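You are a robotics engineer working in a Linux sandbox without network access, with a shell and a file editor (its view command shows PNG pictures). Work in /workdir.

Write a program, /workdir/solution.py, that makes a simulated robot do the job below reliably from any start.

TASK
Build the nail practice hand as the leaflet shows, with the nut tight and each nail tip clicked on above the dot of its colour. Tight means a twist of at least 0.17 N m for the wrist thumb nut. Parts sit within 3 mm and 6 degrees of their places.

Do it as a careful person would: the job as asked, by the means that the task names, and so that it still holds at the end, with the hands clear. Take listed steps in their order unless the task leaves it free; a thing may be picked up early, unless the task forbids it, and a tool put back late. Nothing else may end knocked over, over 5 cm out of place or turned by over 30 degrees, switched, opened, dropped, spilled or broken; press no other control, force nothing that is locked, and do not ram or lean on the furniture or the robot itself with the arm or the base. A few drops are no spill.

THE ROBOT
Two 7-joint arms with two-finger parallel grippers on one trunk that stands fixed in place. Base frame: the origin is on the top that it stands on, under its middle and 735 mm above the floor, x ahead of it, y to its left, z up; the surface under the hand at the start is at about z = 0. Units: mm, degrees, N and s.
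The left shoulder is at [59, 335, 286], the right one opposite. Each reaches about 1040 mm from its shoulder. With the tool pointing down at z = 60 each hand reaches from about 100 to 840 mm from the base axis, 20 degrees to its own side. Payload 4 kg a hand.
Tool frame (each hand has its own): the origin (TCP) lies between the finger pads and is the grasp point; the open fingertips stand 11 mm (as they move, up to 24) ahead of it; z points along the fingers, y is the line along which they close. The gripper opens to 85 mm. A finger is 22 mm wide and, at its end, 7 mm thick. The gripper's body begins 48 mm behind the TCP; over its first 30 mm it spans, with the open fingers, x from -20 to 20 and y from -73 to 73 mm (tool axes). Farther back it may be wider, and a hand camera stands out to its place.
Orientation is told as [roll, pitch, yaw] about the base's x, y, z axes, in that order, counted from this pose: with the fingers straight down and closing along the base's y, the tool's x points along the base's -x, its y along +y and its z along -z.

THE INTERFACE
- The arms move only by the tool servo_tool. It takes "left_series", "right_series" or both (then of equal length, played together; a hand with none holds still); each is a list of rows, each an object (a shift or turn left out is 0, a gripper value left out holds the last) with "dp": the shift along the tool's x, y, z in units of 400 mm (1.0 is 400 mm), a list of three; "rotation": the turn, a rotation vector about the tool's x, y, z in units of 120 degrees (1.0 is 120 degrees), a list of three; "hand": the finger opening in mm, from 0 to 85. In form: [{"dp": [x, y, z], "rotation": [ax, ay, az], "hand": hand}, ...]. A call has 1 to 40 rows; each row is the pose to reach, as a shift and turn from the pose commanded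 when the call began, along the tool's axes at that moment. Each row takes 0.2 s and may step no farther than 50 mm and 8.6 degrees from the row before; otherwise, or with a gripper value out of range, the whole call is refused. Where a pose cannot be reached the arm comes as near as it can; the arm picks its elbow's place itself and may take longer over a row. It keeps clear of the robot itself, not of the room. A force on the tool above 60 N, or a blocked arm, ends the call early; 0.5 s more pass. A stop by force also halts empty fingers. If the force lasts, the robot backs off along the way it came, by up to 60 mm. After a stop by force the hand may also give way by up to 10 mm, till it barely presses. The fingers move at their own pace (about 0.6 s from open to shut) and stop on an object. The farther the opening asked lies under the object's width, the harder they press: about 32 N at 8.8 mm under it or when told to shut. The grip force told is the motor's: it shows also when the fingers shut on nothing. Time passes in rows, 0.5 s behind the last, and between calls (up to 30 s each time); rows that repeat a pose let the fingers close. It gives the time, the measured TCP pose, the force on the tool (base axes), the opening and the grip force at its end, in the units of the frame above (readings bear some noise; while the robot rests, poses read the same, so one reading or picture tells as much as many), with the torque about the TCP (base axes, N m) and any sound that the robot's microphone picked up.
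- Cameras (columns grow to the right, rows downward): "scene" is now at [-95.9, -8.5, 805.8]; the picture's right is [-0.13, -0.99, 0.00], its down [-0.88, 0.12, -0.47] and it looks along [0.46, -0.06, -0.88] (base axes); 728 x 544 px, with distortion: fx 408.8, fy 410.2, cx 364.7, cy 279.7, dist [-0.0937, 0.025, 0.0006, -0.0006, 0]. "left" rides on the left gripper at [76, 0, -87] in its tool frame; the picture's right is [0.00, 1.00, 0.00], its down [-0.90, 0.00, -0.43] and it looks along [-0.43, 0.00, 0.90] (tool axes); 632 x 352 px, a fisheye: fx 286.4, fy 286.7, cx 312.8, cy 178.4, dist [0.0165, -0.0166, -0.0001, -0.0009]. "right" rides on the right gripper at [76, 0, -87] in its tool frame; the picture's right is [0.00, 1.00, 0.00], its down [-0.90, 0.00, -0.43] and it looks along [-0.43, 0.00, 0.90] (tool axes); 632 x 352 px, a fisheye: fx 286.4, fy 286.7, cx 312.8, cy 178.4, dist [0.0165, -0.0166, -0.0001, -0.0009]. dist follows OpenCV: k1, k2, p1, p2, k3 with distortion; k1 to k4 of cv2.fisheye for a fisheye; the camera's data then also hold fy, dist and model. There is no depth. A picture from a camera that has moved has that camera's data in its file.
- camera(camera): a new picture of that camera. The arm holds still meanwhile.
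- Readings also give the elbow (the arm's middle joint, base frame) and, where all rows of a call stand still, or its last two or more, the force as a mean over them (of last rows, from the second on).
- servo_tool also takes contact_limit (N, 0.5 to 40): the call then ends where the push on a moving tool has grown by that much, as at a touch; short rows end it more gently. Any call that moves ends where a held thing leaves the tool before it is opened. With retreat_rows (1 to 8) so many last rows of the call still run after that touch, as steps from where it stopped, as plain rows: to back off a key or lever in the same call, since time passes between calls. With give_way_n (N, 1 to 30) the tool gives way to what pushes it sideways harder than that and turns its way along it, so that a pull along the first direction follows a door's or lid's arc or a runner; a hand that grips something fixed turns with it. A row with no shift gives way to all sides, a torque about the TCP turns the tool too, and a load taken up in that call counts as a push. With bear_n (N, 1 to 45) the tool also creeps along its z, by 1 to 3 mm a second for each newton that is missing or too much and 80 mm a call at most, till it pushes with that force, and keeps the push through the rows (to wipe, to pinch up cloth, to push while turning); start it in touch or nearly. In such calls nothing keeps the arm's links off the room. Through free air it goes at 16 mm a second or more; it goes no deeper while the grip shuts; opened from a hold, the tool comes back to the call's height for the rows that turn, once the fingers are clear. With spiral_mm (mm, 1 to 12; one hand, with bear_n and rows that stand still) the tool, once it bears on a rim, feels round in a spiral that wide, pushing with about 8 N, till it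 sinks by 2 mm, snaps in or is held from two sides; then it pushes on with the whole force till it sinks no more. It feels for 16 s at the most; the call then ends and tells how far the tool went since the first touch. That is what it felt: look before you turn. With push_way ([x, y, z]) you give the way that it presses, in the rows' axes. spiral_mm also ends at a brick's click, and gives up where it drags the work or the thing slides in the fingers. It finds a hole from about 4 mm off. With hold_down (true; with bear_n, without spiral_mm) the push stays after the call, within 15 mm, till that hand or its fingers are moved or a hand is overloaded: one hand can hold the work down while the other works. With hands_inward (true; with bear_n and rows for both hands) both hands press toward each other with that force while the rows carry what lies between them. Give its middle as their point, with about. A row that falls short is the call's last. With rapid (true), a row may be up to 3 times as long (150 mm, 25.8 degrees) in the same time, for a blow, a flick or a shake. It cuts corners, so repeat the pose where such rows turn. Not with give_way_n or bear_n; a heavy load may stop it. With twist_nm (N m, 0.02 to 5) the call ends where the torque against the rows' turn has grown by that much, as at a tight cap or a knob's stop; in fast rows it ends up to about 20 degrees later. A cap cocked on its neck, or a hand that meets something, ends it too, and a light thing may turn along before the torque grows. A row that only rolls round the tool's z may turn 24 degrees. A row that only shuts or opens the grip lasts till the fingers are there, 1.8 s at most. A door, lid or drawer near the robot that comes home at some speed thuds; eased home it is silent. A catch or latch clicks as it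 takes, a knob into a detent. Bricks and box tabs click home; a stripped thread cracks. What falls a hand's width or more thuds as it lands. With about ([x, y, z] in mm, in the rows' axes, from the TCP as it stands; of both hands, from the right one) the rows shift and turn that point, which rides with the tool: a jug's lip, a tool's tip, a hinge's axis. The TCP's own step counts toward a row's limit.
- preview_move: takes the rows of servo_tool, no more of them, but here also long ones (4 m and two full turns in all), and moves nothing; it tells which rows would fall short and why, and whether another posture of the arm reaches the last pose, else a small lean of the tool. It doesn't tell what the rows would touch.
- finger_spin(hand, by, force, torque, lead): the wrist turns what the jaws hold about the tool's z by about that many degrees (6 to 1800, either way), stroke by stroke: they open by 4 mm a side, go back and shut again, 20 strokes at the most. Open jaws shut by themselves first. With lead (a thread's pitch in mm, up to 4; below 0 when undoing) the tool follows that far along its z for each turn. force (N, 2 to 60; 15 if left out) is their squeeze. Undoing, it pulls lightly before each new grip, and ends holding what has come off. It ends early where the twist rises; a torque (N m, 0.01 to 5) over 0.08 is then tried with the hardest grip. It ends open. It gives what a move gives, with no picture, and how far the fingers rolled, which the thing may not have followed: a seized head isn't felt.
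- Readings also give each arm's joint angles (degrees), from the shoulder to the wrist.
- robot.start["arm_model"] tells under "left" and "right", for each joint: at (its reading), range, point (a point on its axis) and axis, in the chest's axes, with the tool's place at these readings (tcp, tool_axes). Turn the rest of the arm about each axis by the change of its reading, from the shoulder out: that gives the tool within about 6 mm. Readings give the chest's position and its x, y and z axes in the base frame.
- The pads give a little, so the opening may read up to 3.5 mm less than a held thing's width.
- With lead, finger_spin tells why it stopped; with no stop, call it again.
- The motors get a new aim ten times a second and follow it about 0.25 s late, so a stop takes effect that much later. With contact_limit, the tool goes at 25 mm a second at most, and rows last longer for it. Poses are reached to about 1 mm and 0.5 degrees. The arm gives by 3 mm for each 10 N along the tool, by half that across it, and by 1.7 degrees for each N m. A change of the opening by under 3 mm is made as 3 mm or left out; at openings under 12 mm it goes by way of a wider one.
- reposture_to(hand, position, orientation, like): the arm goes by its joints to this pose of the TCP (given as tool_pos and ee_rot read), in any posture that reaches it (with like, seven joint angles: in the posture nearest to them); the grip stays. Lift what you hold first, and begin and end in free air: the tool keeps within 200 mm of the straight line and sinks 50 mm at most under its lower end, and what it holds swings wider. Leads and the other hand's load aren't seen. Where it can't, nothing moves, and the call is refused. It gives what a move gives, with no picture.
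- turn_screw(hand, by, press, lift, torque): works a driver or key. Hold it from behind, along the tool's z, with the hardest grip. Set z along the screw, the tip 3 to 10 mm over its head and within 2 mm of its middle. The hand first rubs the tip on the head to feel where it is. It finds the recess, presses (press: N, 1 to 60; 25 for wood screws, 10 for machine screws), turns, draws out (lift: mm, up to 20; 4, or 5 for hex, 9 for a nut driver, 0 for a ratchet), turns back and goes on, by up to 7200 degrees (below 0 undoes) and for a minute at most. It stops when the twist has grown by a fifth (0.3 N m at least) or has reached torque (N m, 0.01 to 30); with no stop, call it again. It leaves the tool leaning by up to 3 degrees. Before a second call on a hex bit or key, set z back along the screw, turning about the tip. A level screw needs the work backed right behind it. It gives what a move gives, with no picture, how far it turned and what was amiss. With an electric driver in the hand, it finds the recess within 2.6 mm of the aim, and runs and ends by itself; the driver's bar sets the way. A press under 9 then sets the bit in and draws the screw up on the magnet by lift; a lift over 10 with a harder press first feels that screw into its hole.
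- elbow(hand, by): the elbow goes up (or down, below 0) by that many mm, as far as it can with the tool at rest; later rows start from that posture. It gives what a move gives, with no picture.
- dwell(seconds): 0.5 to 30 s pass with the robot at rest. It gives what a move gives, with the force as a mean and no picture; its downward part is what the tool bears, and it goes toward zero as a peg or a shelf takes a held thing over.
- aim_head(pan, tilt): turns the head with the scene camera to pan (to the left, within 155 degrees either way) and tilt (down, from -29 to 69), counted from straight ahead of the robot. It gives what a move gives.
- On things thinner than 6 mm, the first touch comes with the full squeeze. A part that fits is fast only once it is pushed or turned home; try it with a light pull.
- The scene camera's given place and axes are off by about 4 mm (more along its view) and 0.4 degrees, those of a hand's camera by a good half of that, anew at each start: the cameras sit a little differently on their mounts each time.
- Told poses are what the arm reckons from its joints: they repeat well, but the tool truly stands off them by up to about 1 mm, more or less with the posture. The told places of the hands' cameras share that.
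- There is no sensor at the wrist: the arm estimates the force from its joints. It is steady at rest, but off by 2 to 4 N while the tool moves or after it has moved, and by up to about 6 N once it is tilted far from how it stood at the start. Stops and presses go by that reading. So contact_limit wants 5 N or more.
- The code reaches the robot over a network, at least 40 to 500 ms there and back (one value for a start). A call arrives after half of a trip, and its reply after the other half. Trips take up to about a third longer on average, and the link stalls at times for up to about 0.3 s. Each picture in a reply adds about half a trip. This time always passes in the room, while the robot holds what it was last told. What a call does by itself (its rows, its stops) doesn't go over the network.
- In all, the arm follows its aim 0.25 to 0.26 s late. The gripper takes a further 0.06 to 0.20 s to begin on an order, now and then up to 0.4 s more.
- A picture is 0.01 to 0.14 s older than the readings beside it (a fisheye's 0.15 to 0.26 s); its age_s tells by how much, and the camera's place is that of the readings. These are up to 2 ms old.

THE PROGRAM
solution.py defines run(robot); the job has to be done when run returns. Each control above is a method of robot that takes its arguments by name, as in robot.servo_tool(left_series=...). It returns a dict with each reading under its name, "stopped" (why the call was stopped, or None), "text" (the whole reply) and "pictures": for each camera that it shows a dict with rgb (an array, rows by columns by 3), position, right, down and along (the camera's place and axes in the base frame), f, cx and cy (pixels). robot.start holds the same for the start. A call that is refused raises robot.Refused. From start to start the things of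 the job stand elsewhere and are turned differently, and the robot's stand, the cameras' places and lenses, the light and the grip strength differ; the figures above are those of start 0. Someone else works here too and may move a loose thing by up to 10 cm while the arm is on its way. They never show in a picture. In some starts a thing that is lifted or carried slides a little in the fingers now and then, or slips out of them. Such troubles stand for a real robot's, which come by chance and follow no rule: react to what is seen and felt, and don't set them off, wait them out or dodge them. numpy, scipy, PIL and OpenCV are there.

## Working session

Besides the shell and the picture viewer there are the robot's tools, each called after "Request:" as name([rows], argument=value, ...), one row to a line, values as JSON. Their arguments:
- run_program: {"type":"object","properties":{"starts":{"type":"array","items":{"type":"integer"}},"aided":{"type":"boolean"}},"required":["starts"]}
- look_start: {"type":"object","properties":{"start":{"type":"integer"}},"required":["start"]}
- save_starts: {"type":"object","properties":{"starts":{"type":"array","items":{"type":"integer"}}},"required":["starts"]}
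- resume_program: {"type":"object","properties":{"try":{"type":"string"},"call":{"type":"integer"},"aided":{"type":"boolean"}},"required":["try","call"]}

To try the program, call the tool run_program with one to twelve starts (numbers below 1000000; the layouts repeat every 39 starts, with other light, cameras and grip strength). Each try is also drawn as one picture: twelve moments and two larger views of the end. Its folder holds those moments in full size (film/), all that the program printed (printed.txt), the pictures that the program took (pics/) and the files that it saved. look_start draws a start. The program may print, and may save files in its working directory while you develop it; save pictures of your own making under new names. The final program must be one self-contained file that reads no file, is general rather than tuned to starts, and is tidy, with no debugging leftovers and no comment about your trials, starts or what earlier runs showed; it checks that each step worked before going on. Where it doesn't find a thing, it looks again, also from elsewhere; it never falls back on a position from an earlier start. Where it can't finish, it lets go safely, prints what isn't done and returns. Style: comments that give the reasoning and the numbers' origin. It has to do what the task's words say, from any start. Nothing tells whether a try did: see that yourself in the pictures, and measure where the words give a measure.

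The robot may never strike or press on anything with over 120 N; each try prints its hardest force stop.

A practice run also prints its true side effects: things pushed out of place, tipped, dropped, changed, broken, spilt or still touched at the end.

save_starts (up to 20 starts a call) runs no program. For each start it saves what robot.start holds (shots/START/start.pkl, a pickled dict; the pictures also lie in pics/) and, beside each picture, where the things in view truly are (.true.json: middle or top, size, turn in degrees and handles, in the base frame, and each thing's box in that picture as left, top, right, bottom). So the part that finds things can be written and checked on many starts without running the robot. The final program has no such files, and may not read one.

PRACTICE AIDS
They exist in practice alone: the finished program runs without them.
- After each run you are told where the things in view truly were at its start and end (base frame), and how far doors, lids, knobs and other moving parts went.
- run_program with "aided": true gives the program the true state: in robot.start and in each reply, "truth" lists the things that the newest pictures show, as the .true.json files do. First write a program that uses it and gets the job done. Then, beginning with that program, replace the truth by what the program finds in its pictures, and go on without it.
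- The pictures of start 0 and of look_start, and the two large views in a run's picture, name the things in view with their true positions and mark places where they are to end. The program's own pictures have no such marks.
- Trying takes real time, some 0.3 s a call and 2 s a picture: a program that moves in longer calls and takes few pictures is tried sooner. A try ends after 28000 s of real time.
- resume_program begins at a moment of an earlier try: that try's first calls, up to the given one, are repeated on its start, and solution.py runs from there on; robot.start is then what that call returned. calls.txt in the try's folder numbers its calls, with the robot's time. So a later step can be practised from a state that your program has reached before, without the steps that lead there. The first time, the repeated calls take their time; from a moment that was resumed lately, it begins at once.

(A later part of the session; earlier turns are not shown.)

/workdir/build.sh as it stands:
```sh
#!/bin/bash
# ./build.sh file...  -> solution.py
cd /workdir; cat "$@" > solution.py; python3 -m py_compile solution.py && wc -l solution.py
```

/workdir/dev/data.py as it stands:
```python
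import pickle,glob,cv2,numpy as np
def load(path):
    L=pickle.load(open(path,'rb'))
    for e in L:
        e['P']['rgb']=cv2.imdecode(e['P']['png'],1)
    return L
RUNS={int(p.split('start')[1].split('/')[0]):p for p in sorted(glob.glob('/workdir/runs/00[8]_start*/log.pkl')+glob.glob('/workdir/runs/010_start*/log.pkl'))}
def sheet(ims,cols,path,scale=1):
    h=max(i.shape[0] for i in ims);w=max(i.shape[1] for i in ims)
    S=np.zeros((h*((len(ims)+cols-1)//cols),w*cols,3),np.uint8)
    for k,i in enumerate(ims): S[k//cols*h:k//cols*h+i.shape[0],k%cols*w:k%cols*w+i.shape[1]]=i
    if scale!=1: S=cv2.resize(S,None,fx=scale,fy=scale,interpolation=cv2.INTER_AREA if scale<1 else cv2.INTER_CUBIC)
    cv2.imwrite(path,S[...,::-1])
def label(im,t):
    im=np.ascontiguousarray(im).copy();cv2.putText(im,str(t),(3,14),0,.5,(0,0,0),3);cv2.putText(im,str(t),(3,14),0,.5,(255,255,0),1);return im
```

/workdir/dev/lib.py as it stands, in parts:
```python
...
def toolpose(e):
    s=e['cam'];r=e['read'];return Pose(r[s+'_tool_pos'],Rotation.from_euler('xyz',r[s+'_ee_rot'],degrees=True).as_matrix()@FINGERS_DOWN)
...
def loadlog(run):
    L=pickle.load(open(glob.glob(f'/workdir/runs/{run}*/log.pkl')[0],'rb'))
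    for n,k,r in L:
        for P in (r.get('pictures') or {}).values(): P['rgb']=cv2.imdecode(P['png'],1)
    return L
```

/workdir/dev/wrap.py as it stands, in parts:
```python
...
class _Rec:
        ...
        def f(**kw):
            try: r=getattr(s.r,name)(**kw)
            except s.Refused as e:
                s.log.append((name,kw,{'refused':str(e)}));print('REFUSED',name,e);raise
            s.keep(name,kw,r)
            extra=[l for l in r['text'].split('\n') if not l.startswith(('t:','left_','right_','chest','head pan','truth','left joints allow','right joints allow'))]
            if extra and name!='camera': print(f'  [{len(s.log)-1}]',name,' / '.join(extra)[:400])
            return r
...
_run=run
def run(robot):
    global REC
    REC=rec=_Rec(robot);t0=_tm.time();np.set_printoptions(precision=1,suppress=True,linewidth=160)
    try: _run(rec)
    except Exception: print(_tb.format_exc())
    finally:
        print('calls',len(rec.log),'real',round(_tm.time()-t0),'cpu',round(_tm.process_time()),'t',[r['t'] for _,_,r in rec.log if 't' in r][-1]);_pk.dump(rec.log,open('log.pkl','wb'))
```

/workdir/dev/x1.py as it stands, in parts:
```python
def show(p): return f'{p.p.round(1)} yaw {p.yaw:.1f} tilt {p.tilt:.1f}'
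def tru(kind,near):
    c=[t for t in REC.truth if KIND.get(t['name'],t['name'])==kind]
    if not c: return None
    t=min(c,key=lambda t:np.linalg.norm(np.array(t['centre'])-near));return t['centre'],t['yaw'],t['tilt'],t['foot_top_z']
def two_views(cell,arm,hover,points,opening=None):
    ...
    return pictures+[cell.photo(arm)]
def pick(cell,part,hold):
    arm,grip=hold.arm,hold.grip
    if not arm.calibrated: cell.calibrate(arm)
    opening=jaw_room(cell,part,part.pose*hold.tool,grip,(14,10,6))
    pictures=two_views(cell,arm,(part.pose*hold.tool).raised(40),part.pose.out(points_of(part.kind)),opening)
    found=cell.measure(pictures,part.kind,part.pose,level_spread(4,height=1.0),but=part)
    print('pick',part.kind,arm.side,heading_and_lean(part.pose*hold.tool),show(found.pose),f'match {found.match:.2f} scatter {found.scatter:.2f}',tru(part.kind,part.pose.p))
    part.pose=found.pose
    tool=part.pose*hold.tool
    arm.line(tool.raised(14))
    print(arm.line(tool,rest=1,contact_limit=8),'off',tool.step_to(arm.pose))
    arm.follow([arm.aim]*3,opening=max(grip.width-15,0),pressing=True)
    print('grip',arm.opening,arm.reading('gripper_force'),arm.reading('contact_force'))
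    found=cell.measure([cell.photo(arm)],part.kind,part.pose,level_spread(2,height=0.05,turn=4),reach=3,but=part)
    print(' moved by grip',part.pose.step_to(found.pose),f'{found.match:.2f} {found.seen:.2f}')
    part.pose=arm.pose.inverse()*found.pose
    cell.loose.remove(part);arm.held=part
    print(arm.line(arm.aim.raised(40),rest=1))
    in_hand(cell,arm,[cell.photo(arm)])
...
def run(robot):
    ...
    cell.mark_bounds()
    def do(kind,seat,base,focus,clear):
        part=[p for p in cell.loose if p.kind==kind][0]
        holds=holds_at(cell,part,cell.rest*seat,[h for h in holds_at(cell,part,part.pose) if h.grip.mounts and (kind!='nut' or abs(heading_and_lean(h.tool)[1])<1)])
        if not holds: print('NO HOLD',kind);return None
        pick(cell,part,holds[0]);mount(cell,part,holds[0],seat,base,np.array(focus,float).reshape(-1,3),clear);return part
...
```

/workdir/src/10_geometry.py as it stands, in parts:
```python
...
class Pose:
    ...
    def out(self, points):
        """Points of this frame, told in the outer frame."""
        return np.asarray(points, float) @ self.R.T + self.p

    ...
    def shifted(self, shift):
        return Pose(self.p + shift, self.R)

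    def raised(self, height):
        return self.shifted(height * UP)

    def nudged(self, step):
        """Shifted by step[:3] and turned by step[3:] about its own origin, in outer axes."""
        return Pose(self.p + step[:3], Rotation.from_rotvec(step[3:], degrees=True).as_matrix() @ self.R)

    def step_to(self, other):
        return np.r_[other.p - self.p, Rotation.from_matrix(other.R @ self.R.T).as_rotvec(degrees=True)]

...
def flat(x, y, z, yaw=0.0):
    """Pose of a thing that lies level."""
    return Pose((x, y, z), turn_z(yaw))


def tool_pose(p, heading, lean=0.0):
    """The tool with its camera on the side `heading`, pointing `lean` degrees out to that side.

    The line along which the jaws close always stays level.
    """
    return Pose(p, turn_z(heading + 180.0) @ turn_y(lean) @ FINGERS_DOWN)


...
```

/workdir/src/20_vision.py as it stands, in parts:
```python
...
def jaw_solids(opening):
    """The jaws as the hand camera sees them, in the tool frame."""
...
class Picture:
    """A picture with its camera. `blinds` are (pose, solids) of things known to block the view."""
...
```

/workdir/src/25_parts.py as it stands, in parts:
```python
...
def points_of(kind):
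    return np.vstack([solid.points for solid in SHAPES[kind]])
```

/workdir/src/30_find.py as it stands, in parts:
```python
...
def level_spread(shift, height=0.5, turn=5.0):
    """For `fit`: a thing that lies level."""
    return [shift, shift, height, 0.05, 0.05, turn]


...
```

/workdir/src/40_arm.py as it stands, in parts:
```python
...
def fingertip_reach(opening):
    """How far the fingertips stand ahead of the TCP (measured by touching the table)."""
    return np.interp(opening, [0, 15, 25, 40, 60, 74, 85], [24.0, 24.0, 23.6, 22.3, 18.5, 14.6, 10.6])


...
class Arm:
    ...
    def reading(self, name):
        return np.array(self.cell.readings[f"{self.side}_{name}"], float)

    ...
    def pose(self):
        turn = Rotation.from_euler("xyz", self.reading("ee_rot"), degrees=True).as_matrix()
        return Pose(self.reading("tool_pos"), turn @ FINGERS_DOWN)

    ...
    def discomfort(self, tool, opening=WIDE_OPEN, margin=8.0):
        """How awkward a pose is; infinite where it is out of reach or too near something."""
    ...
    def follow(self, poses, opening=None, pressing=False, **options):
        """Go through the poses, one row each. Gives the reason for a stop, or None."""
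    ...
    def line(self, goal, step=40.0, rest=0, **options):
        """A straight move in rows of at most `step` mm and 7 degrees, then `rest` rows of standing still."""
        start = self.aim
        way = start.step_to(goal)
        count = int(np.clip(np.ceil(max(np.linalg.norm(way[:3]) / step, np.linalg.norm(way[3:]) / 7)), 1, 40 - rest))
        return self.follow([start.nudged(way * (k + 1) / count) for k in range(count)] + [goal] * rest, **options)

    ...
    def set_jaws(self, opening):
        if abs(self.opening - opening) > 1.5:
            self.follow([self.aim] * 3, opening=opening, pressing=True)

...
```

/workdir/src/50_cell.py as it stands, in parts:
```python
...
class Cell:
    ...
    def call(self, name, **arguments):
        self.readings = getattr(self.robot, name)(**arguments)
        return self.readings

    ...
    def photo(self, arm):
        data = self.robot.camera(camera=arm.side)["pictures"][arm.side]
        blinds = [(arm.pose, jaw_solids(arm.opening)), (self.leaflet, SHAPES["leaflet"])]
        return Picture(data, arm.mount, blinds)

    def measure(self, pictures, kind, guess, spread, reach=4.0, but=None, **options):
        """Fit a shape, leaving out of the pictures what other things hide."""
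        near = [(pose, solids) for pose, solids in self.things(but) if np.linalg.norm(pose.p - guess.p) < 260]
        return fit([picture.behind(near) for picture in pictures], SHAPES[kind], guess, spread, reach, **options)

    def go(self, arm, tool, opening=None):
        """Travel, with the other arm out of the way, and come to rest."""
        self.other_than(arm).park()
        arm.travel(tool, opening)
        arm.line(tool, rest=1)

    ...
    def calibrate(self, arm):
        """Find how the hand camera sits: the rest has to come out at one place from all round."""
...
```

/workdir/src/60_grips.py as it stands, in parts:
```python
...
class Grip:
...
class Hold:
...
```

```bash
cd /workdir; python3 - <<'E'
s=open('dev/x1.py').read()
a=s.index('def pick(');b=s.index('def run(robot)');c=s.index('    def do(kind')
open('dev/xbase.py','w').write(s[:a]+s[b:c].replace('def run(robot)','def setup(robot)')+'    return cell\n')
E
cat > dev/x2.py <<'E'
def run(robot):
    cell=setup(robot);arm=cell.arms[0];cell.calibrate(arm)
    part=[p for p in cell.loose if p.kind=='back'][0]
    # friction of the pads on the table
    t=tool_pose((480,330,45),0);cell.go(arm,t,0)
    for d in (np.array([0,1.,0]),np.array([-1.,0,0])):
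        arm.line(arm.aim.raised(-30),contact_limit=6);print('touch',arm.pose.p)
        arm.line(arm.aim.raised(-7),pressing=True,rest=3);print('pressed',arm.reading('contact_force'))
        for k in range(4):
            arm.line(arm.aim.shifted(4*d),step=1,pressing=True);f=arm.reading('contact_force');print(arm.pose.p,f,np.hypot(*f[:2])/f[2])
        arm.line(arm.pose.raised(25),pressing=True)
    for y,across,low,w in ((36.,5.5,1.3,80),(40.,6,1.3,76),(45.,7,1.3,72)):
        grip=Grip((0,y),across,w,low,9,30);hold=Hold(arm,grip,grip.tool(90,0),0)
        pics=two_views(cell,arm,(part.pose*hold.tool).raised(40),part.pose.out(points_of('back')),85)
        found=cell.measure(pics,'back',part.pose,level_spread(8,height=1.0),reach=14,but=part)
        found=cell.measure(pics,'back',found.pose,level_spread(4,height=1.0),but=part);part.pose=found.pose
        print('back',show(found.pose),found.match,tru('back',part.pose.p))
        tool=flat(*part.pose.p[:2],4.0,part.pose.yaw)*grip.tool(90,0).shifted((1.0,0,0))
        arm.line(tool.raised(14));print(arm.line(tool,rest=1,contact_limit=8),tool.step_to(arm.pose));cell.photo(arm)
        for o in (w+1,w-2,w-5,w-9):
            arm.follow([arm.aim]*2,opening=o,pressing=True);a=arm.opening,arm.reading('gripper_force')
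            cell.call('dwell',seconds=2);print(o,a,arm.opening,arm.reading('gripper_force'))
            if o==w-2: cell.photo(arm)
        cell.photo(arm);print(tru('back',part.pose.p))
        if arm.reading('gripper_force')>15:
            arm.line(arm.aim.raised(30),rest=10);cell.photo(arm);print('lifted',arm.opening,tru('back',part.pose.p));arm.line(arm.aim.raised(-30))
        arm.set_jaws(85);arm.line(arm.aim.raised(40))
E
./build.sh src/[0-6]*.py dev/xbase.py dev/x2.py dev/wrap.py
```

```text
1252 solution.py
```

Request:
run_program(starts=[10], aided=true)

```text
start 10: the program ran to its end; ended at 128 s after 94 calls; force stops 0; side effects: none; picture: runs/014_start10/film.png
truly, at the start (base frame, mm): practice hand rest middle [277.0, 203.0, 31.0], turned -91.0 degrees; palm piece middle [366.0, 438.0, 16.0], turned -88.0 degrees; practice thumb middle [352.0, -134.0, 12.0], turned -90.0 degrees; practice finger middle [456.0, 205.0, 8.0], turned 31.0 degrees; practice long finger middle [368.0, -85.0, 12.0], turned -90.0 degrees; practice finger middle [361.0, -183.0, 12.0], turned -90.0 degrees; practice little finger middle [354.0, -36.0, 12.0], turned -90.0 degrees; hand back piece middle [361.0, 568.0, 10.0], turned -88.0 degrees; red nail tip middle [241.0, -112.0, 8.0], turned -43.0 degrees; white nail tip middle [274.0, -68.0, 8.0], turned -54.0 degrees; pink nail tip middle [236.0, 15.0, 8.0], turned 157.0 degrees; purple nail tip middle [267.0, -258.0, 4.0], turned -58.0 degrees; teal nail tip middle [198.0, -223.0, 4.0], turned 40.0 degrees; wrist thumb nut middle [150.0, 364.0, 7.0], turned 120.0 degrees; practice hand leaflet middle [618.0, 205.0, 133.0], turned -91.0 degrees; finger parts tray middle [335.0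, -85.0, 5.0], turned -90.0 degrees
truly, at the end (base frame, mm): practice hand rest middle [277.0, 203.0, 31.0], turned -91.0 degrees; palm piece middle [366.0, 439.0, 16.0], turned -88.0 degrees; practice thumb middle [352.0, -134.0, 12.0], turned -90.0 degrees; practice finger middle [456.0, 205.0, 8.0], turned 31.0 degrees; practice long finger middle [368.0, -85.0, 12.0], turned -90.0 degrees; practice finger middle [361.0, -183.0, 12.0], turned -90.0 degrees; practice little finger middle [354.0, -36.0, 12.0], turned -90.0 degrees; hand back piece middle [323.0, 548.0, 10.0], turned -86.0 degrees; red nail tip middle [241.0, -112.0, 8.0], turned -43.0 degrees; white nail tip middle [274.0, -68.0, 8.0], turned -54.0 degrees; pink nail tip middle [236.0, 15.0, 8.0], turned 157.0 degrees; purple nail tip middle [267.0, -258.0, 4.0], turned -58.0 degrees; teal nail tip middle [198.0, -223.0, 4.0], turned 40.0 degrees; wrist thumb nut middle [150.0, 364.0, 7.0], turned 120.0 degrees; palm parts tray middle [332.0, 505.0, 5.0], turned -88.0 degrees; practice hand leaflet middle [618.0, 205.0, 133.0], turned -91.0 degrees
 -0.   0.   0.1  0.   0.  -0.1]
  [18] servo_tool stopped in row 1 (left hand): the force on the tool changed by as much as was asked; the commanded pose now lies on the row's line, as far along as the tool got
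touch [479.8 329.2  23.6]
pressed [-3.5 -0.9 17.6]
[479.8 329.5  23.6] [-4.8 -5.7 17.8] 0.41864300050699615
[480.9 332.2  23.7] [-3.2 -8.4 16.1] 0.5583156535215957
[481.8 336.3  23.7] [-0.7 -8.9 14.5] 0.615688665397673
[482.2 340.4  24. ] [-0.9 -8.9 14.6] 0.6126979365835287
  [25] servo_tool stopped in row 1 (left hand): the force on the tool changed by as much as was asked; the commanded pose now lies on the row's line, as far along as the tool got
touch [482.3 340.7  24. ]
pressed [-1.7 -2.1 16.1]
[482.2 340.7  24. ] [ 3.6 -1.5 14.6] 0.2671232876712329
[480.9 340.8  23.9] [ 8.5 -1.4 11.8] 0.7300442899756533
[476.8 341.   24. ] [ 9.2 -0.7 11.1] 0.8312245048244571
[472.9 341.3  24.1] [ 8.2  0.3 10.9] 0.7527968779600342
back [361.3 567.6   6.2] yaw -88.1 tilt 0.0 0.9036684954392966 ([361.0, 568.0, 10.0], -88.0, 0, [4.0, 16.0])
  [39] servo_tool stopped in row 2 (left hand): the force on the tool changed by as much as was asked; the commanded pose now lies on the row's line, as far along as the tool got
stopped in row 2 (left hand): the force on the tool changed by as much as was asked; the commanded pose now lies on the row's line, as far along as the tool got [-0.5  1.4  7.1  0.5  0.3 -0.3]
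81 (81.4, array(0.1)) 81.4 0.0
78 (78.1, array(14.7)) 78.1 0.1
75 (75.2, array(13.4)) 75.2 1.2
71 (72.4, array(17.7)) 70.9 0.1
([347.0, 563.0, 10.0], -88.0, 0, [4.0, 16.0])
back [347.1 562.5   6.3] yaw -87.8 tilt 0.0 0.9191287776357987 ([347.0, 563.0, 10.0], -88.0, 0, [4.0, 16.0])
None [-0.5  0.2  0.  -0.3 -0.1 -0.1]
77 (77.0, array(0.1)) 77.0 0.1
74 (74.5, array(0.1)) 74.5 0.1
71 (72.4, array(11.4)) 71.6 0.5
  [69] servo_tool stopped in row 2 (left hand): the held thing left the tool; the commanded pose is now the measured one
67 (67.7, array(0.3)) 67.7 0.9
([338.0, 557.0, 10.0], -88.0, 0, [4.0, 16.0])
back [337.7 556.5   6.5] yaw -87.7 tilt 0.0 0.8986348761963698 ([338.0, 557.0, 10.0], -88.0, 0, [4.0, 16.0])
None [-0.2  0.5 -0.2  0.   0.  -0.2]
73 (73.1, array(0.1)) 73.1 0.3
70 (70.6, array(0.)) 70.6 0.0
  [88] servo_tool stopped in row 2 (left hand): the held thing left the tool; the commanded pose is now the measured one
67 (67.7, array(1.1)) 67.3 0.0
63 (60.1, array(1.8)) 63.4 0.2
([323.0, 548.0, 10.0], -86.0, 0, [4.0, 16.0])
calls 95 real 185 cpu 5 t 128.3
```

```bash
cd /workdir; cat > dev/x2.py <<'E'
def run(robot):
    cell=setup(robot);arm=cell.arms[0];cell.calibrate(arm)
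    def locate(part,grip,o,lean=0,h=90):
        pics=two_views(cell,arm,(part.pose*grip.tool(h,lean)).raised(40),part.pose.out(points_of(part.kind)),o)
        found=cell.measure(pics,part.kind,part.pose,level_spread(8,height=1.0),reach=12,but=part)
        found=cell.measure(pics,part.kind,found.pose,level_spread(4,height=1.0),but=part);part.pose=flat(*found.pose.p[:2],4.,found.pose.yaw)
        print(part.kind,show(found.pose),round(found.match,2),tru(part.kind,part.pose.p))
        return part.pose*grip.tool(h,lean)
    part=[p for p in cell.loose if p.kind=='palm'][0]
    grip=Grip((-10.2,-16.5),0,75.5,20,24,30);tool=locate(part,grip,85,h=90)
    arm.line(tool.raised(14));arm.line(tool,rest=1);arm.follow([arm.aim]*3,opening=60,pressing=True);print(arm.opening,arm.reading('gripper_force'),arm.pose.p)
    for k in range(8):
        st=arm.line(arm.aim.raised(-2),step=1,pressing=True);a=arm.pose.p[2],arm.reading('contact_force')
        cell.call('dwell',seconds=2);print(st,a,arm.pose.p[2],arm.reading('contact_force'),arm.opening,arm.reading('gripper_force'))
        if st: break
    arm.line(arm.pose,pressing=True);arm.set_jaws(85);arm.line(arm.aim.raised(40))
    part=[p for p in cell.loose if p.kind=='back'][0]
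    for x,y,across,w,lean,h in ((-1.0,35.,5.5,80,0,90),(-1.0,35.,5.5,80,0,-90)):
        grip=Grip((x,y),across,w,1.5,9,30)
        if not np.isfinite(arm.discomfort(part.pose*grip.tool(h,lean))): continue
        tool=locate(part,grip,85,lean,h)
        back=part.pose.R@[0,12,0]
        arm.line(tool.shifted(back).raised(14));arm.line(tool.shifted(back));print(arm.line(tool,rest=1,contact_limit=8),tool.step_to(arm.pose));cell.photo(arm);print(tru('back',part.pose.p))
        for k in range(3):
            arm.follow([arm.aim.raised(0 if k else 1)],opening=w-(3,6,12)[k],pressing=True);print(arm.opening,arm.reading('gripper_force'),arm.reading('contact_force'))
            for j in range(3): cell.call('dwell',seconds=.5);print('   ',arm.opening,arm.reading('gripper_force'))
            cell.photo(arm);print(tru('back',part.pose.p))
        arm.set_jaws(85);arm.line(arm.aim.raised(40))
E
./build.sh src/[0-6]*.py dev/xbase.py dev/x2.py dev/wrap.py; cd dev; cat > _a.py <<'E'
from lib import *
L=loadlog('014')
ims=[label(r['pictures']['left']['rgb'],i) for i,(n,k,r) in enumerate(L) if n=='camera' and 'left' in r['pictures'] and i>36][:4]
sheet(ims,2,'../tmp/a.png',1.0)
E
python3 _a.py
```

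```text
1253 solution.py
```

Request:
run_program(starts=[10], aided=true)

```text
start 10: the program ran to its end; ended at 122 s after 98 calls; force stops 0; side effects: none; picture: runs/015_start10/film.png
truly, at the start (base frame, mm): practice hand rest middle [277.0, 203.0, 31.0], turned -91.0 degrees; palm piece middle [366.0, 438.0, 16.0], turned -88.0 degrees; practice thumb middle [352.0, -134.0, 12.0], turned -90.0 degrees; practice finger middle [456.0, 205.0, 8.0], turned 31.0 degrees; practice long finger middle [368.0, -85.0, 12.0], turned -90.0 degrees; practice finger middle [361.0, -183.0, 12.0], turned -90.0 degrees; practice little finger middle [354.0, -36.0, 12.0], turned -90.0 degrees; hand back piece middle [361.0, 568.0, 10.0], turned -88.0 degrees; red nail tip middle [241.0, -112.0, 8.0], turned -43.0 degrees; white nail tip middle [274.0, -68.0, 8.0], turned -54.0 degrees; pink nail tip middle [236.0, 15.0, 8.0], turned 157.0 degrees; purple nail tip middle [267.0, -258.0, 4.0], turned -58.0 degrees; teal nail tip middle [198.0, -223.0, 4.0], turned 40.0 degrees; wrist thumb nut middle [150.0, 364.0, 7.0], turned 120.0 degrees; practice hand leaflet middle [618.0, 205.0, 133.0], turned -91.0 degrees; finger parts tray middle [335.0, -85.0, 5.0], turned -90.0 degrees
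truly, at the end (base frame, mm): practice hand rest middle [277.0, 203.0, 31.0], turned -91.0 degrees; palm piece middle [367.0, 438.0, 16.0], turned -87.0 degrees; practice thumb middle [352.0, -134.0, 12.0], turned -90.0 degrees; practice finger middle [456.0, 205.0, 8.0], turned 31.0 degrees; practice long finger middle [368.0, -85.0, 12.0], turned -90.0 degrees; practice finger middle [361.0, -183.0, 12.0], turned -90.0 degrees; practice little finger middle [354.0, -36.0, 12.0], turned -90.0 degrees; hand back piece middle [323.0, 560.0, 10.0], turned -87.0 degrees; red nail tip middle [241.0, -112.0, 8.0], turned -43.0 degrees; white nail tip middle [274.0, -68.0, 8.0], turned -54.0 degrees; pink nail tip middle [236.0, 15.0, 8.0], turned 157.0 degrees; purple nail tip middle [267.0, -258.0, 4.0], turned -58.0 degrees; teal nail tip middle [198.0, -223.0, 4.0], turned 40.0 degrees; wrist thumb nut middle [150.0, 364.0, 7.0], turned 120.0 degrees; palm parts tray middle [331.0, 505.0, 5.0], turned -88.0 degrees; practice hand leaflet middle [618.0, 205.0, 133.0], turned -91.0 degrees
mount left [ 2.5  0.6 -0.6 -0.3  0.1 -0.1  2.  -2.8  0.1  0.2 -0.1  0.3 -0.1  0.1 -0.5 -0.1 -0.2  0.1 -0.   0.2  0. ]
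palm [365.3 438.    5. ] yaw -87.9 tilt 0.1 0.85 ([366.0, 438.0, 16.0], -88.0, 0, [4.0, 28.0])
75.2 35.2 [347.9 447.7  38.3]
None (np.float64(38.2), array([-0.8, -1. ,  6.1])) 37.8 [0.2 0.4 4.8] 75.2 34.6
None (np.float64(37.7), array([0.2, 1.2, 7.3])) 37.4 [ 1.8 -1.9  9.1] 75.2 34.5
None (np.float64(37.2), array([ 0.6, -1.7, 11.8])) 36.3 [ 0.   0.1 10.3] 75.2 34.7
None (np.float64(36.1), array([-0.3, -1.4, 16.1])) 35.5 [ 0.1 -2.2 16.1] 75.2 34.5
None (np.float64(35.4), array([-1.4, -0.7, 20.1])) 35.2 [-1.  -0.6 18.9] 75.2 34.4
None (np.float64(35.0), array([-0.5, -0.9, 23.5])) 34.9 [-0.5 -0.8 23.5] 75.2 34.6
None (np.float64(31.1), array([ 0.4,  0.6, 21.2])) 31.1 [ 0.2  0.6 20.8] 75.2 34.7
None (np.float64(30.6), array([-0.4,  1.1, 25.4])) 30.5 [-0.5  1.1 25. ] 75.2 35.2
back [360.8 567.7   5.8] yaw -88.0 tilt 0.0 0.89 ([361.0, 568.0, 10.0], -88.0, 0, [4.0, 16.0])
None [-0.5 -0.1  0.5 -0.2  0.1 -0.2]
([361.0, 568.0, 10.0], -88.0, 0, [4.0, 16.0])
85.3 0.0 [ 0.7  1.3 -1.1]
    77.0 0.0
    77.0 0.0
    77.0 0.1
([357.0, 566.0, 10.0], -89.0, 0, [4.0, 16.0])
  [59] servo_tool stopped in row 1 (left hand): the held thing left the tool; the commanded pose is now the measured one
74.2 0.2 [0.2 1.8 0.4]
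    74.2 0.5
    74.2 0.0
    74.2 0.1
([341.0, 564.0, 10.0], -88.0, 0, [4.0, 16.0])
68.4 1.7 [0.4 0.5 2.7]
    68.4 0.9
    68.4 1.5
    68.4 1.9
([341.0, 564.0, 10.0], -88.0, 0, [4.0, 16.0])
back [341.3 564.1   5.6] yaw -87.8 tilt 0.0 0.85 ([341.0, 564.0, 10.0], -88.0, 0, [4.0, 16.0])
None [ 0.9 -0.5  0.4  0.  -0.1 -0.2]
([341.0, 564.0, 10.0], -88.0, 0, [4.0, 16.0])
  [82] servo_tool stopped in row 1 (left hand): the held thing left the tool; the commanded pose is now the measured one
78.1 0.1 [ 0.1 -0.1 -1. ]
    77.8 0.2
    77.8 0.2
    77.8 0.0
([331.0, 562.0, 10.0], -88.0, 0, [4.0, 16.0])
74.9 0.0 [ 0.2  0.1 -0.1]
    74.9 0.3
    74.9 0.2
    74.9 1.0
([331.0, 562.0, 10.0], -88.0, 0, [4.0, 16.0])
  [92] servo_tool stopped in row 1 (left hand): the held thing left the tool; the commanded pose is now the measured one
62.6 0.0 [ 1.6 -0.8  0.5]
    68.4 0.1
    68.4 0.0
    68.4 0.0
([323.0, 560.0, 10.0], -87.0, 0, [4.0, 16.0])
calls 99 real 197 cpu 6 t 122.2
```

View /workdir/tmp/a.png

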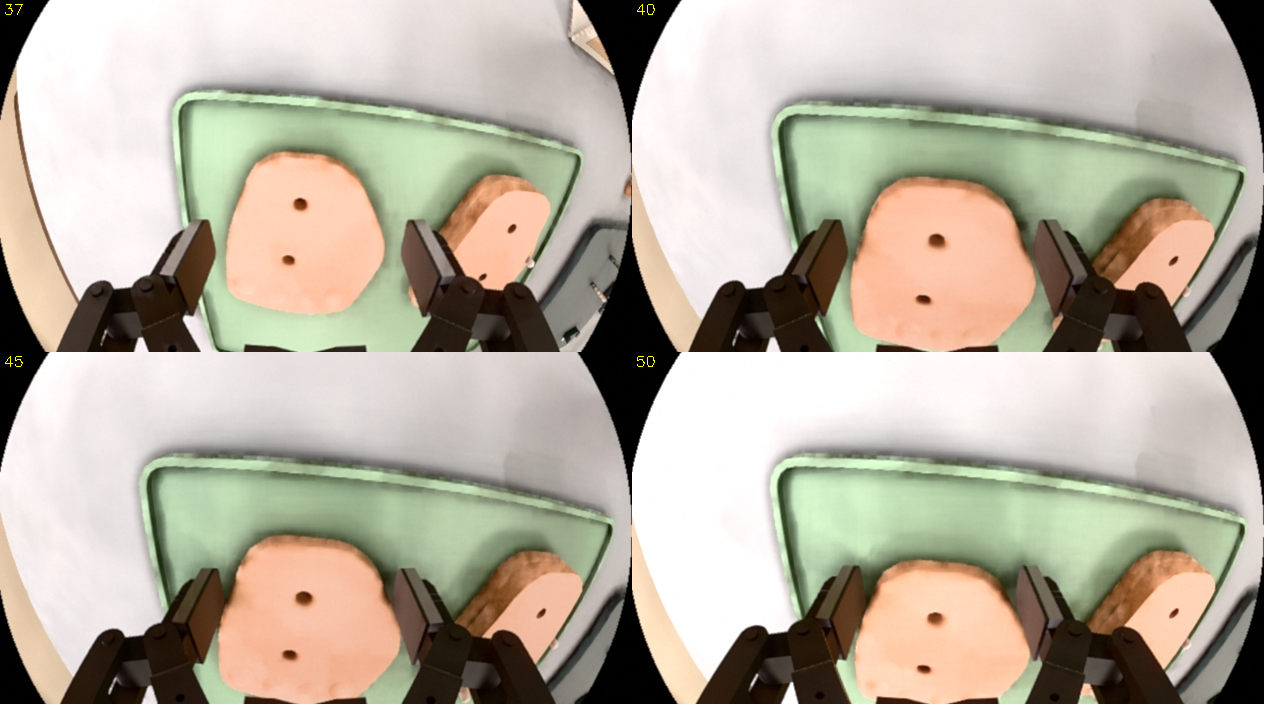

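```bash
cd /workdir
cat > dev/x2.py <<'E'
def run(robot):
    cell=setup(robot);arm=cell.arms[0];arm.mount=np.array([2.6,.4,-.7,-.3,.1,-.1])
    def locate(part,grip,o,lean=0,h=90):
        pics=two_views(cell,arm,(part.pose*grip.tool(h,lean)).raised(40),part.pose.out(points_of(part.kind)),o)
        found=cell.measure(pics,part.kind,part.pose,level_spread(8,height=1.0),reach=12,but=part)
        found=cell.measure(pics,part.kind,found.pose,level_spread(4,height=1.0),but=part);part.pose=flat(*found.pose.p[:2],4.,found.pose.yaw)
        print(part.kind,show(found.pose),round(found.match,2),tru(part.kind,part.pose.p))
        return part.pose*grip.tool(h,lean)
    part=[p for p in cell.loose if p.kind=='back'][0]
    tool=locate(part,Grip((0,10),0,60,14,24,30),60)
    arm.line(tool,rest=2);f0=arm.reading('contact_force');print('free',f0)
    arm.line(tool.raised(-10),contact_limit=6);print('touch z',arm.pose.p[2]-fingertip_reach(60))
    arm.line(arm.aim.raised(-4),pressing=True,rest=3);print('pressed',arm.reading('contact_force'))
    for k in range(3):
        arm.line(arm.aim.nudged(np.array([0,0,0,0,0,(10,-20,10)[k]])),pressing=True,rest=2);cell.photo(arm);print('turn',arm.pose.yaw,arm.reading('contact_force'),arm.reading('ft_torque'),tru('back',part.pose.p))
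    d=part.pose.R@[0,-1,0]
    for k,n in enumerate((6,20,40,15,6,6,6)):
        arm.line(arm.aim.shifted(n*d),step=3,pressing=True,rest=3);f=arm.reading('contact_force');cell.photo(arm)
        print(arm.pose.p,f,round(np.hypot(*f[:2])/f[2],2),tru('back',part.pose.p)[:2],tru('palm parts tray',part.pose.p))
    arm.line(arm.pose.raised(40),pressing=True)
    t=tru('back',part.pose.p);part.pose=flat(*t[0][:2],4,t[1])
    grip=Grip((-1.,35.),5.5,80,1.5,9,30)
    tool=locate(part,grip,85,0,90)
    back=part.pose.R@[0,12,0]
    arm.line(tool.shifted(back).raised(14));arm.line(tool.shifted(back));arm.set_jaws(80);arm.line(tool.shifted(-back*.3),step=2,rest=2,pressing=True)
    cell.photo(arm);print('wedged',arm.opening,arm.reading('gripper_force'),arm.reading('contact_force'),tru('back',part.pose.p),tru('palm parts tray',part.pose.p))
    for o in (77,74,70):
        arm.follow([arm.aim]*2,opening=o,pressing=True);print(arm.opening,arm.reading('gripper_force'),arm.reading('contact_force'))
        for j in range(3): cell.call('dwell',seconds=.5);print('   ',arm.opening,arm.reading('gripper_force'),arm.reading('contact_force'))
        cell.photo(arm);print(tru('back',part.pose.p),tru('palm parts tray',part.pose.p))
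        if arm.reading('gripper_force')>12:
            arm.line(arm.aim.shifted(back),step=2,pressing=True,rest=3);cell.photo(arm);print('backed',arm.opening,arm.reading('gripper_force'),tru('back',part.pose.p));break
    arm.set_jaws(85);arm.line(arm.aim.raised(40))
E
./build.sh src/[0-6]*.py dev/xbase.py dev/x2.py dev/wrap.py
```

```text
1258 solution.py
```

Request:
run_program(starts=[10], aided=true)

```text
start 10: the program ran to its end; ended at 72 s after 63 calls; force stops 0; side effects: none; picture: runs/016_start10/film.png
truly, at the start (base frame, mm): practice hand rest middle [277.0, 203.0, 31.0], turned -91.0 degrees; palm piece middle [366.0, 438.0, 16.0], turned -88.0 degrees; practice thumb middle [352.0, -134.0, 12.0], turned -90.0 degrees; practice finger middle [456.0, 205.0, 8.0], turned 31.0 degrees; practice long finger middle [368.0, -85.0, 12.0], turned -90.0 degrees; practice finger middle [361.0, -183.0, 12.0], turned -90.0 degrees; practice little finger middle [354.0, -36.0, 12.0], turned -90.0 degrees; hand back piece middle [361.0, 568.0, 10.0], turned -88.0 degrees; red nail tip middle [241.0, -112.0, 8.0], turned -43.0 degrees; white nail tip middle [274.0, -68.0, 8.0], turned -54.0 degrees; pink nail tip middle [236.0, 15.0, 8.0], turned 157.0 degrees; purple nail tip middle [267.0, -258.0, 4.0], turned -58.0 degrees; teal nail tip middle [198.0, -223.0, 4.0], turned 40.0 degrees; wrist thumb nut middle [150.0, 364.0, 7.0], turned 120.0 degrees; practice hand leaflet middle [618.0, 205.0, 133.0], turned -91.0 degrees; finger parts tray middle [335.0, -85.0, 5.0], turned -90.0 degrees
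truly, at the end (base frame, mm): practice hand rest middle [277.0, 203.0, 31.0], turned -91.0 degrees; palm piece middle [356.0, 445.0, 16.0], turned -86.0 degrees; practice thumb middle [352.0, -134.0, 12.0], turned -90.0 degrees; practice finger middle [456.0, 205.0, 8.0], turned 31.0 degrees; practice long finger middle [368.0, -85.0, 12.0], turned -90.0 degrees; practice finger middle [361.0, -183.0, 12.0], turned -90.0 degrees; practice little finger middle [354.0, -36.0, 12.0], turned -90.0 degrees; hand back piece middle [261.0, 567.0, 10.0], turned -89.0 degrees; red nail tip middle [241.0, -112.0, 8.0], turned -43.0 degrees; white nail tip middle [274.0, -68.0, 8.0], turned -54.0 degrees; pink nail tip middle [236.0, 15.0, 8.0], turned 157.0 degrees; purple nail tip middle [267.0, -258.0, 4.0], turned -58.0 degrees; teal nail tip middle [198.0, -223.0, 4.0], turned 40.0 degrees; wrist thumb nut middle [150.0, 364.0, 7.0], turned 120.0 degrees; palm parts tray middle [321.0, 509.0, 5.0], turned -87.0 degrees
back [361.2 567.7   5.7] yaw -88.0 tilt 0.0 0.88 ([361.0, 568.0, 10.0], -88.0, 0, [4.0, 16.0])
free [0.  1.1 0. ]
  [11] servo_tool stopped in row 1 (left hand): the force on the tool changed by as much as was asked; the commanded pose now lies on the row's line, as far along as the tool got
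touch z 16.299999999999997
pressed [-2.   0.2  8. ]
turn -168.3 [-2.1  0.   8. ] [ 0.  -0.3 -0.2] ([362.0, 567.0, 10.0], -78.0, 0, [4.0, 16.0])
turn 172.10000000000002 [ 1.  -0.2  7.6] [-0.2  0.1  0. ] ([362.0, 571.0, 10.0], -97.0, 0, [4.0, 16.0])
turn -178.2 [ 0.2 -0.6  8.6] [-0.1 -0.1 -0.2] ([362.0, 570.0, 10.0], -88.0, 0, [4.0, 16.0])
[368.1 568.8  34.3] [ 4.2 -1.9  7.9] 0.58 ([357.0, 569.0, 10.0], -88.0) ([332.0, 504.0, 5.0], -88.0, 0, [0.0, 9.0])
[347.4 568.1  34.3] [3.5 0.3 7.7] 0.46 ([337.0, 569.0, 10.0], -88.0) ([332.0, 504.0, 5.0], -88.0, 0, [0.0, 9.0])
[306.3 566.6  34.4] [1.2 0.6 7.3] 0.18 ([296.0, 568.0, 10.0], -88.0) ([332.0, 504.0, 5.0], -88.0, 0, [0.0, 9.0])
[291.7 566.4  34.3] [2.3 1.  7. ] 0.36 ([282.0, 568.0, 10.0], -88.0) ([331.0, 504.0, 5.0], -88.0, 0, [0.0, 9.0])
[286.  565.8  34.3] [3.1 1.  6.1] 0.53 ([276.0, 568.0, 10.0], -88.0) ([331.0, 504.0, 5.0], -88.0, 0, [0.0, 9.0])
[279.6 566.   34.1] [4.8 1.  5.5] 0.89 ([272.0, 568.0, 10.0], -88.0) ([331.0, 504.0, 5.0], -88.0, 0, [0.0, 9.0])
[274.3 566.2  34.3] [4.  1.  8.1] 0.51 ([270.0, 568.0, 10.0], -88.0) ([329.0, 505.0, 5.0], -88.0, 0, [0.0, 9.0])
back [270.  567.1   6. ] yaw -87.8 tilt 0.0 0.9 ([270.0, 568.0, 10.0], -88.0, 0, [4.0, 16.0])
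wedged 80.6 0.5 [ 3.   0.2 -0.5] ([267.0, 566.0, 10.0], -85.0, 0, [4.0, 16.0]) ([327.0, 505.0, 5.0], -87.0, 0, [0.0, 9.0])
77.8 13.6 [ 2.6 -0.1  0.2]
    77.0 0.0 [0.5 0.2 0. ]
    77.0 0.1 [ 0.5  0.1 -0.2]
    77.0 0.1 [ 0.6  0.1 -0.1]
([259.0, 565.0, 10.0], -88.0, 0, [4.0, 16.0]) ([319.0, 505.0, 5.0], -87.0, 0, [0.0, 9.0])
74.5 0.6 [-0.7  0.2  0.9]
    74.5 0.4 [-0.7  0.3  1. ]
    74.5 1.0 [-0.8  0.3  1.3]
    74.5 0.6 [-0.7  0.6  1.9]
([258.0, 565.0, 9.0], -88.0, 0, [3.0, 16.0]) ([319.0, 505.0, 4.0], -87.0, 0, [-1.0, 10.0])
72.0 20.1 [-0.9  0.   3.2]
    72.0 19.6 [-0.8  0.   3. ]
    72.0 19.5 [-0.9  0.   3.1]
    72.0 19.0 [-0.7  0.   3. ]
([258.0, 564.0, 9.0], -89.0, 0, [3.0, 16.0]) ([319.0, 505.0, 4.0], -87.0, 0, [-1.0, 10.0])
  [60] servo_tool stopped in row 8 (left hand): the held thing left the tool; the commanded pose is now the measured one
backed 70.9 1.0 ([261.0, 567.0, 9.0], -89.0, 0, [3.0, 16.0])
calls 64 real 169 cpu 5 t 72.2
```

```bash
cd /workdir
cd dev; cat >> lib.py <<'E'
def logpics(L,mounts=None):
    out=[];read=L[0][2]
    for i,(n,k,r) in enumerate(L):
        if 'left_tool_pos' in r: read=r
        if n=='camera' and 'pictures' in r:
            cam=k['camera'];e={'cam':cam,'read':read,'P':r['pictures'][cam]}
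            b=[] if cam=='scene' else [(toolpose(e),jaw_solids(read[cam+'_opening']))]
            out.append((i,cam,Picture(e['P'],(mounts or {}).get(cam,np.zeros(6)),b),r.get('truth'),read))
    return out
E
cat > _a.py <<'E'
from lib import *
M={'left':np.array([2.8,0.2,-0.9,-0.3,0.1,-0.1]),'right':np.array([0.9,-0.5,1.1,0.1,0.1,-0.1])}
Q=logpics(loadlog('013'),M)
print([(i,c) for i,c,*_ in Q if i>238])
ims=[label(np.uint8(p.rgb),i) for i,c,p,t,r in Q if i in(245,248,250,269,272,274)]
sheet(ims,2,'../tmp/a.png')
E
python3 _a.py
```

```text
[(239, 'right'), (241, 'right'), (244, 'right'), (247, 'right'), (249, 'right'), (251, 'right'), (253, 'right'), (256, 'right'), (259, 'right'), (263, 'right'), (265, 'right'), (268, 'right'), (271, 'right'), (273, 'right'), (275, 'right'), (277, 'right'), (280, 'right'), (289, 'left'), (292, 'left'), (296, 'left'), (298, 'left'), (302, 'left'), (305, 'left'), (307, 'left'), (309, 'left'), (311, 'left'), (314, 'left')]Traceback (most recent call last):
  File "/workdir/dev/_a.py", line 6, in <module>
    sheet(ims,2,'../tmp/a.png')
    ~~~~~^^^^^^^^^^^^^^^^^^^^^^
  File "/workdir/dev/data.py", line 9, in sheet
    h=max(i.shape[0] for i in ims);w=max(i.shape[1] for i in ims)
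ValueError: max() iterable argument is empty
```

```bash
cd /workdir/dev; sed -i 's/245,248,250,269,272,274/268,271,273,302,305,314/; s/^print.*//' _a.py; python3 _a.py
```

```text
(no output)
```

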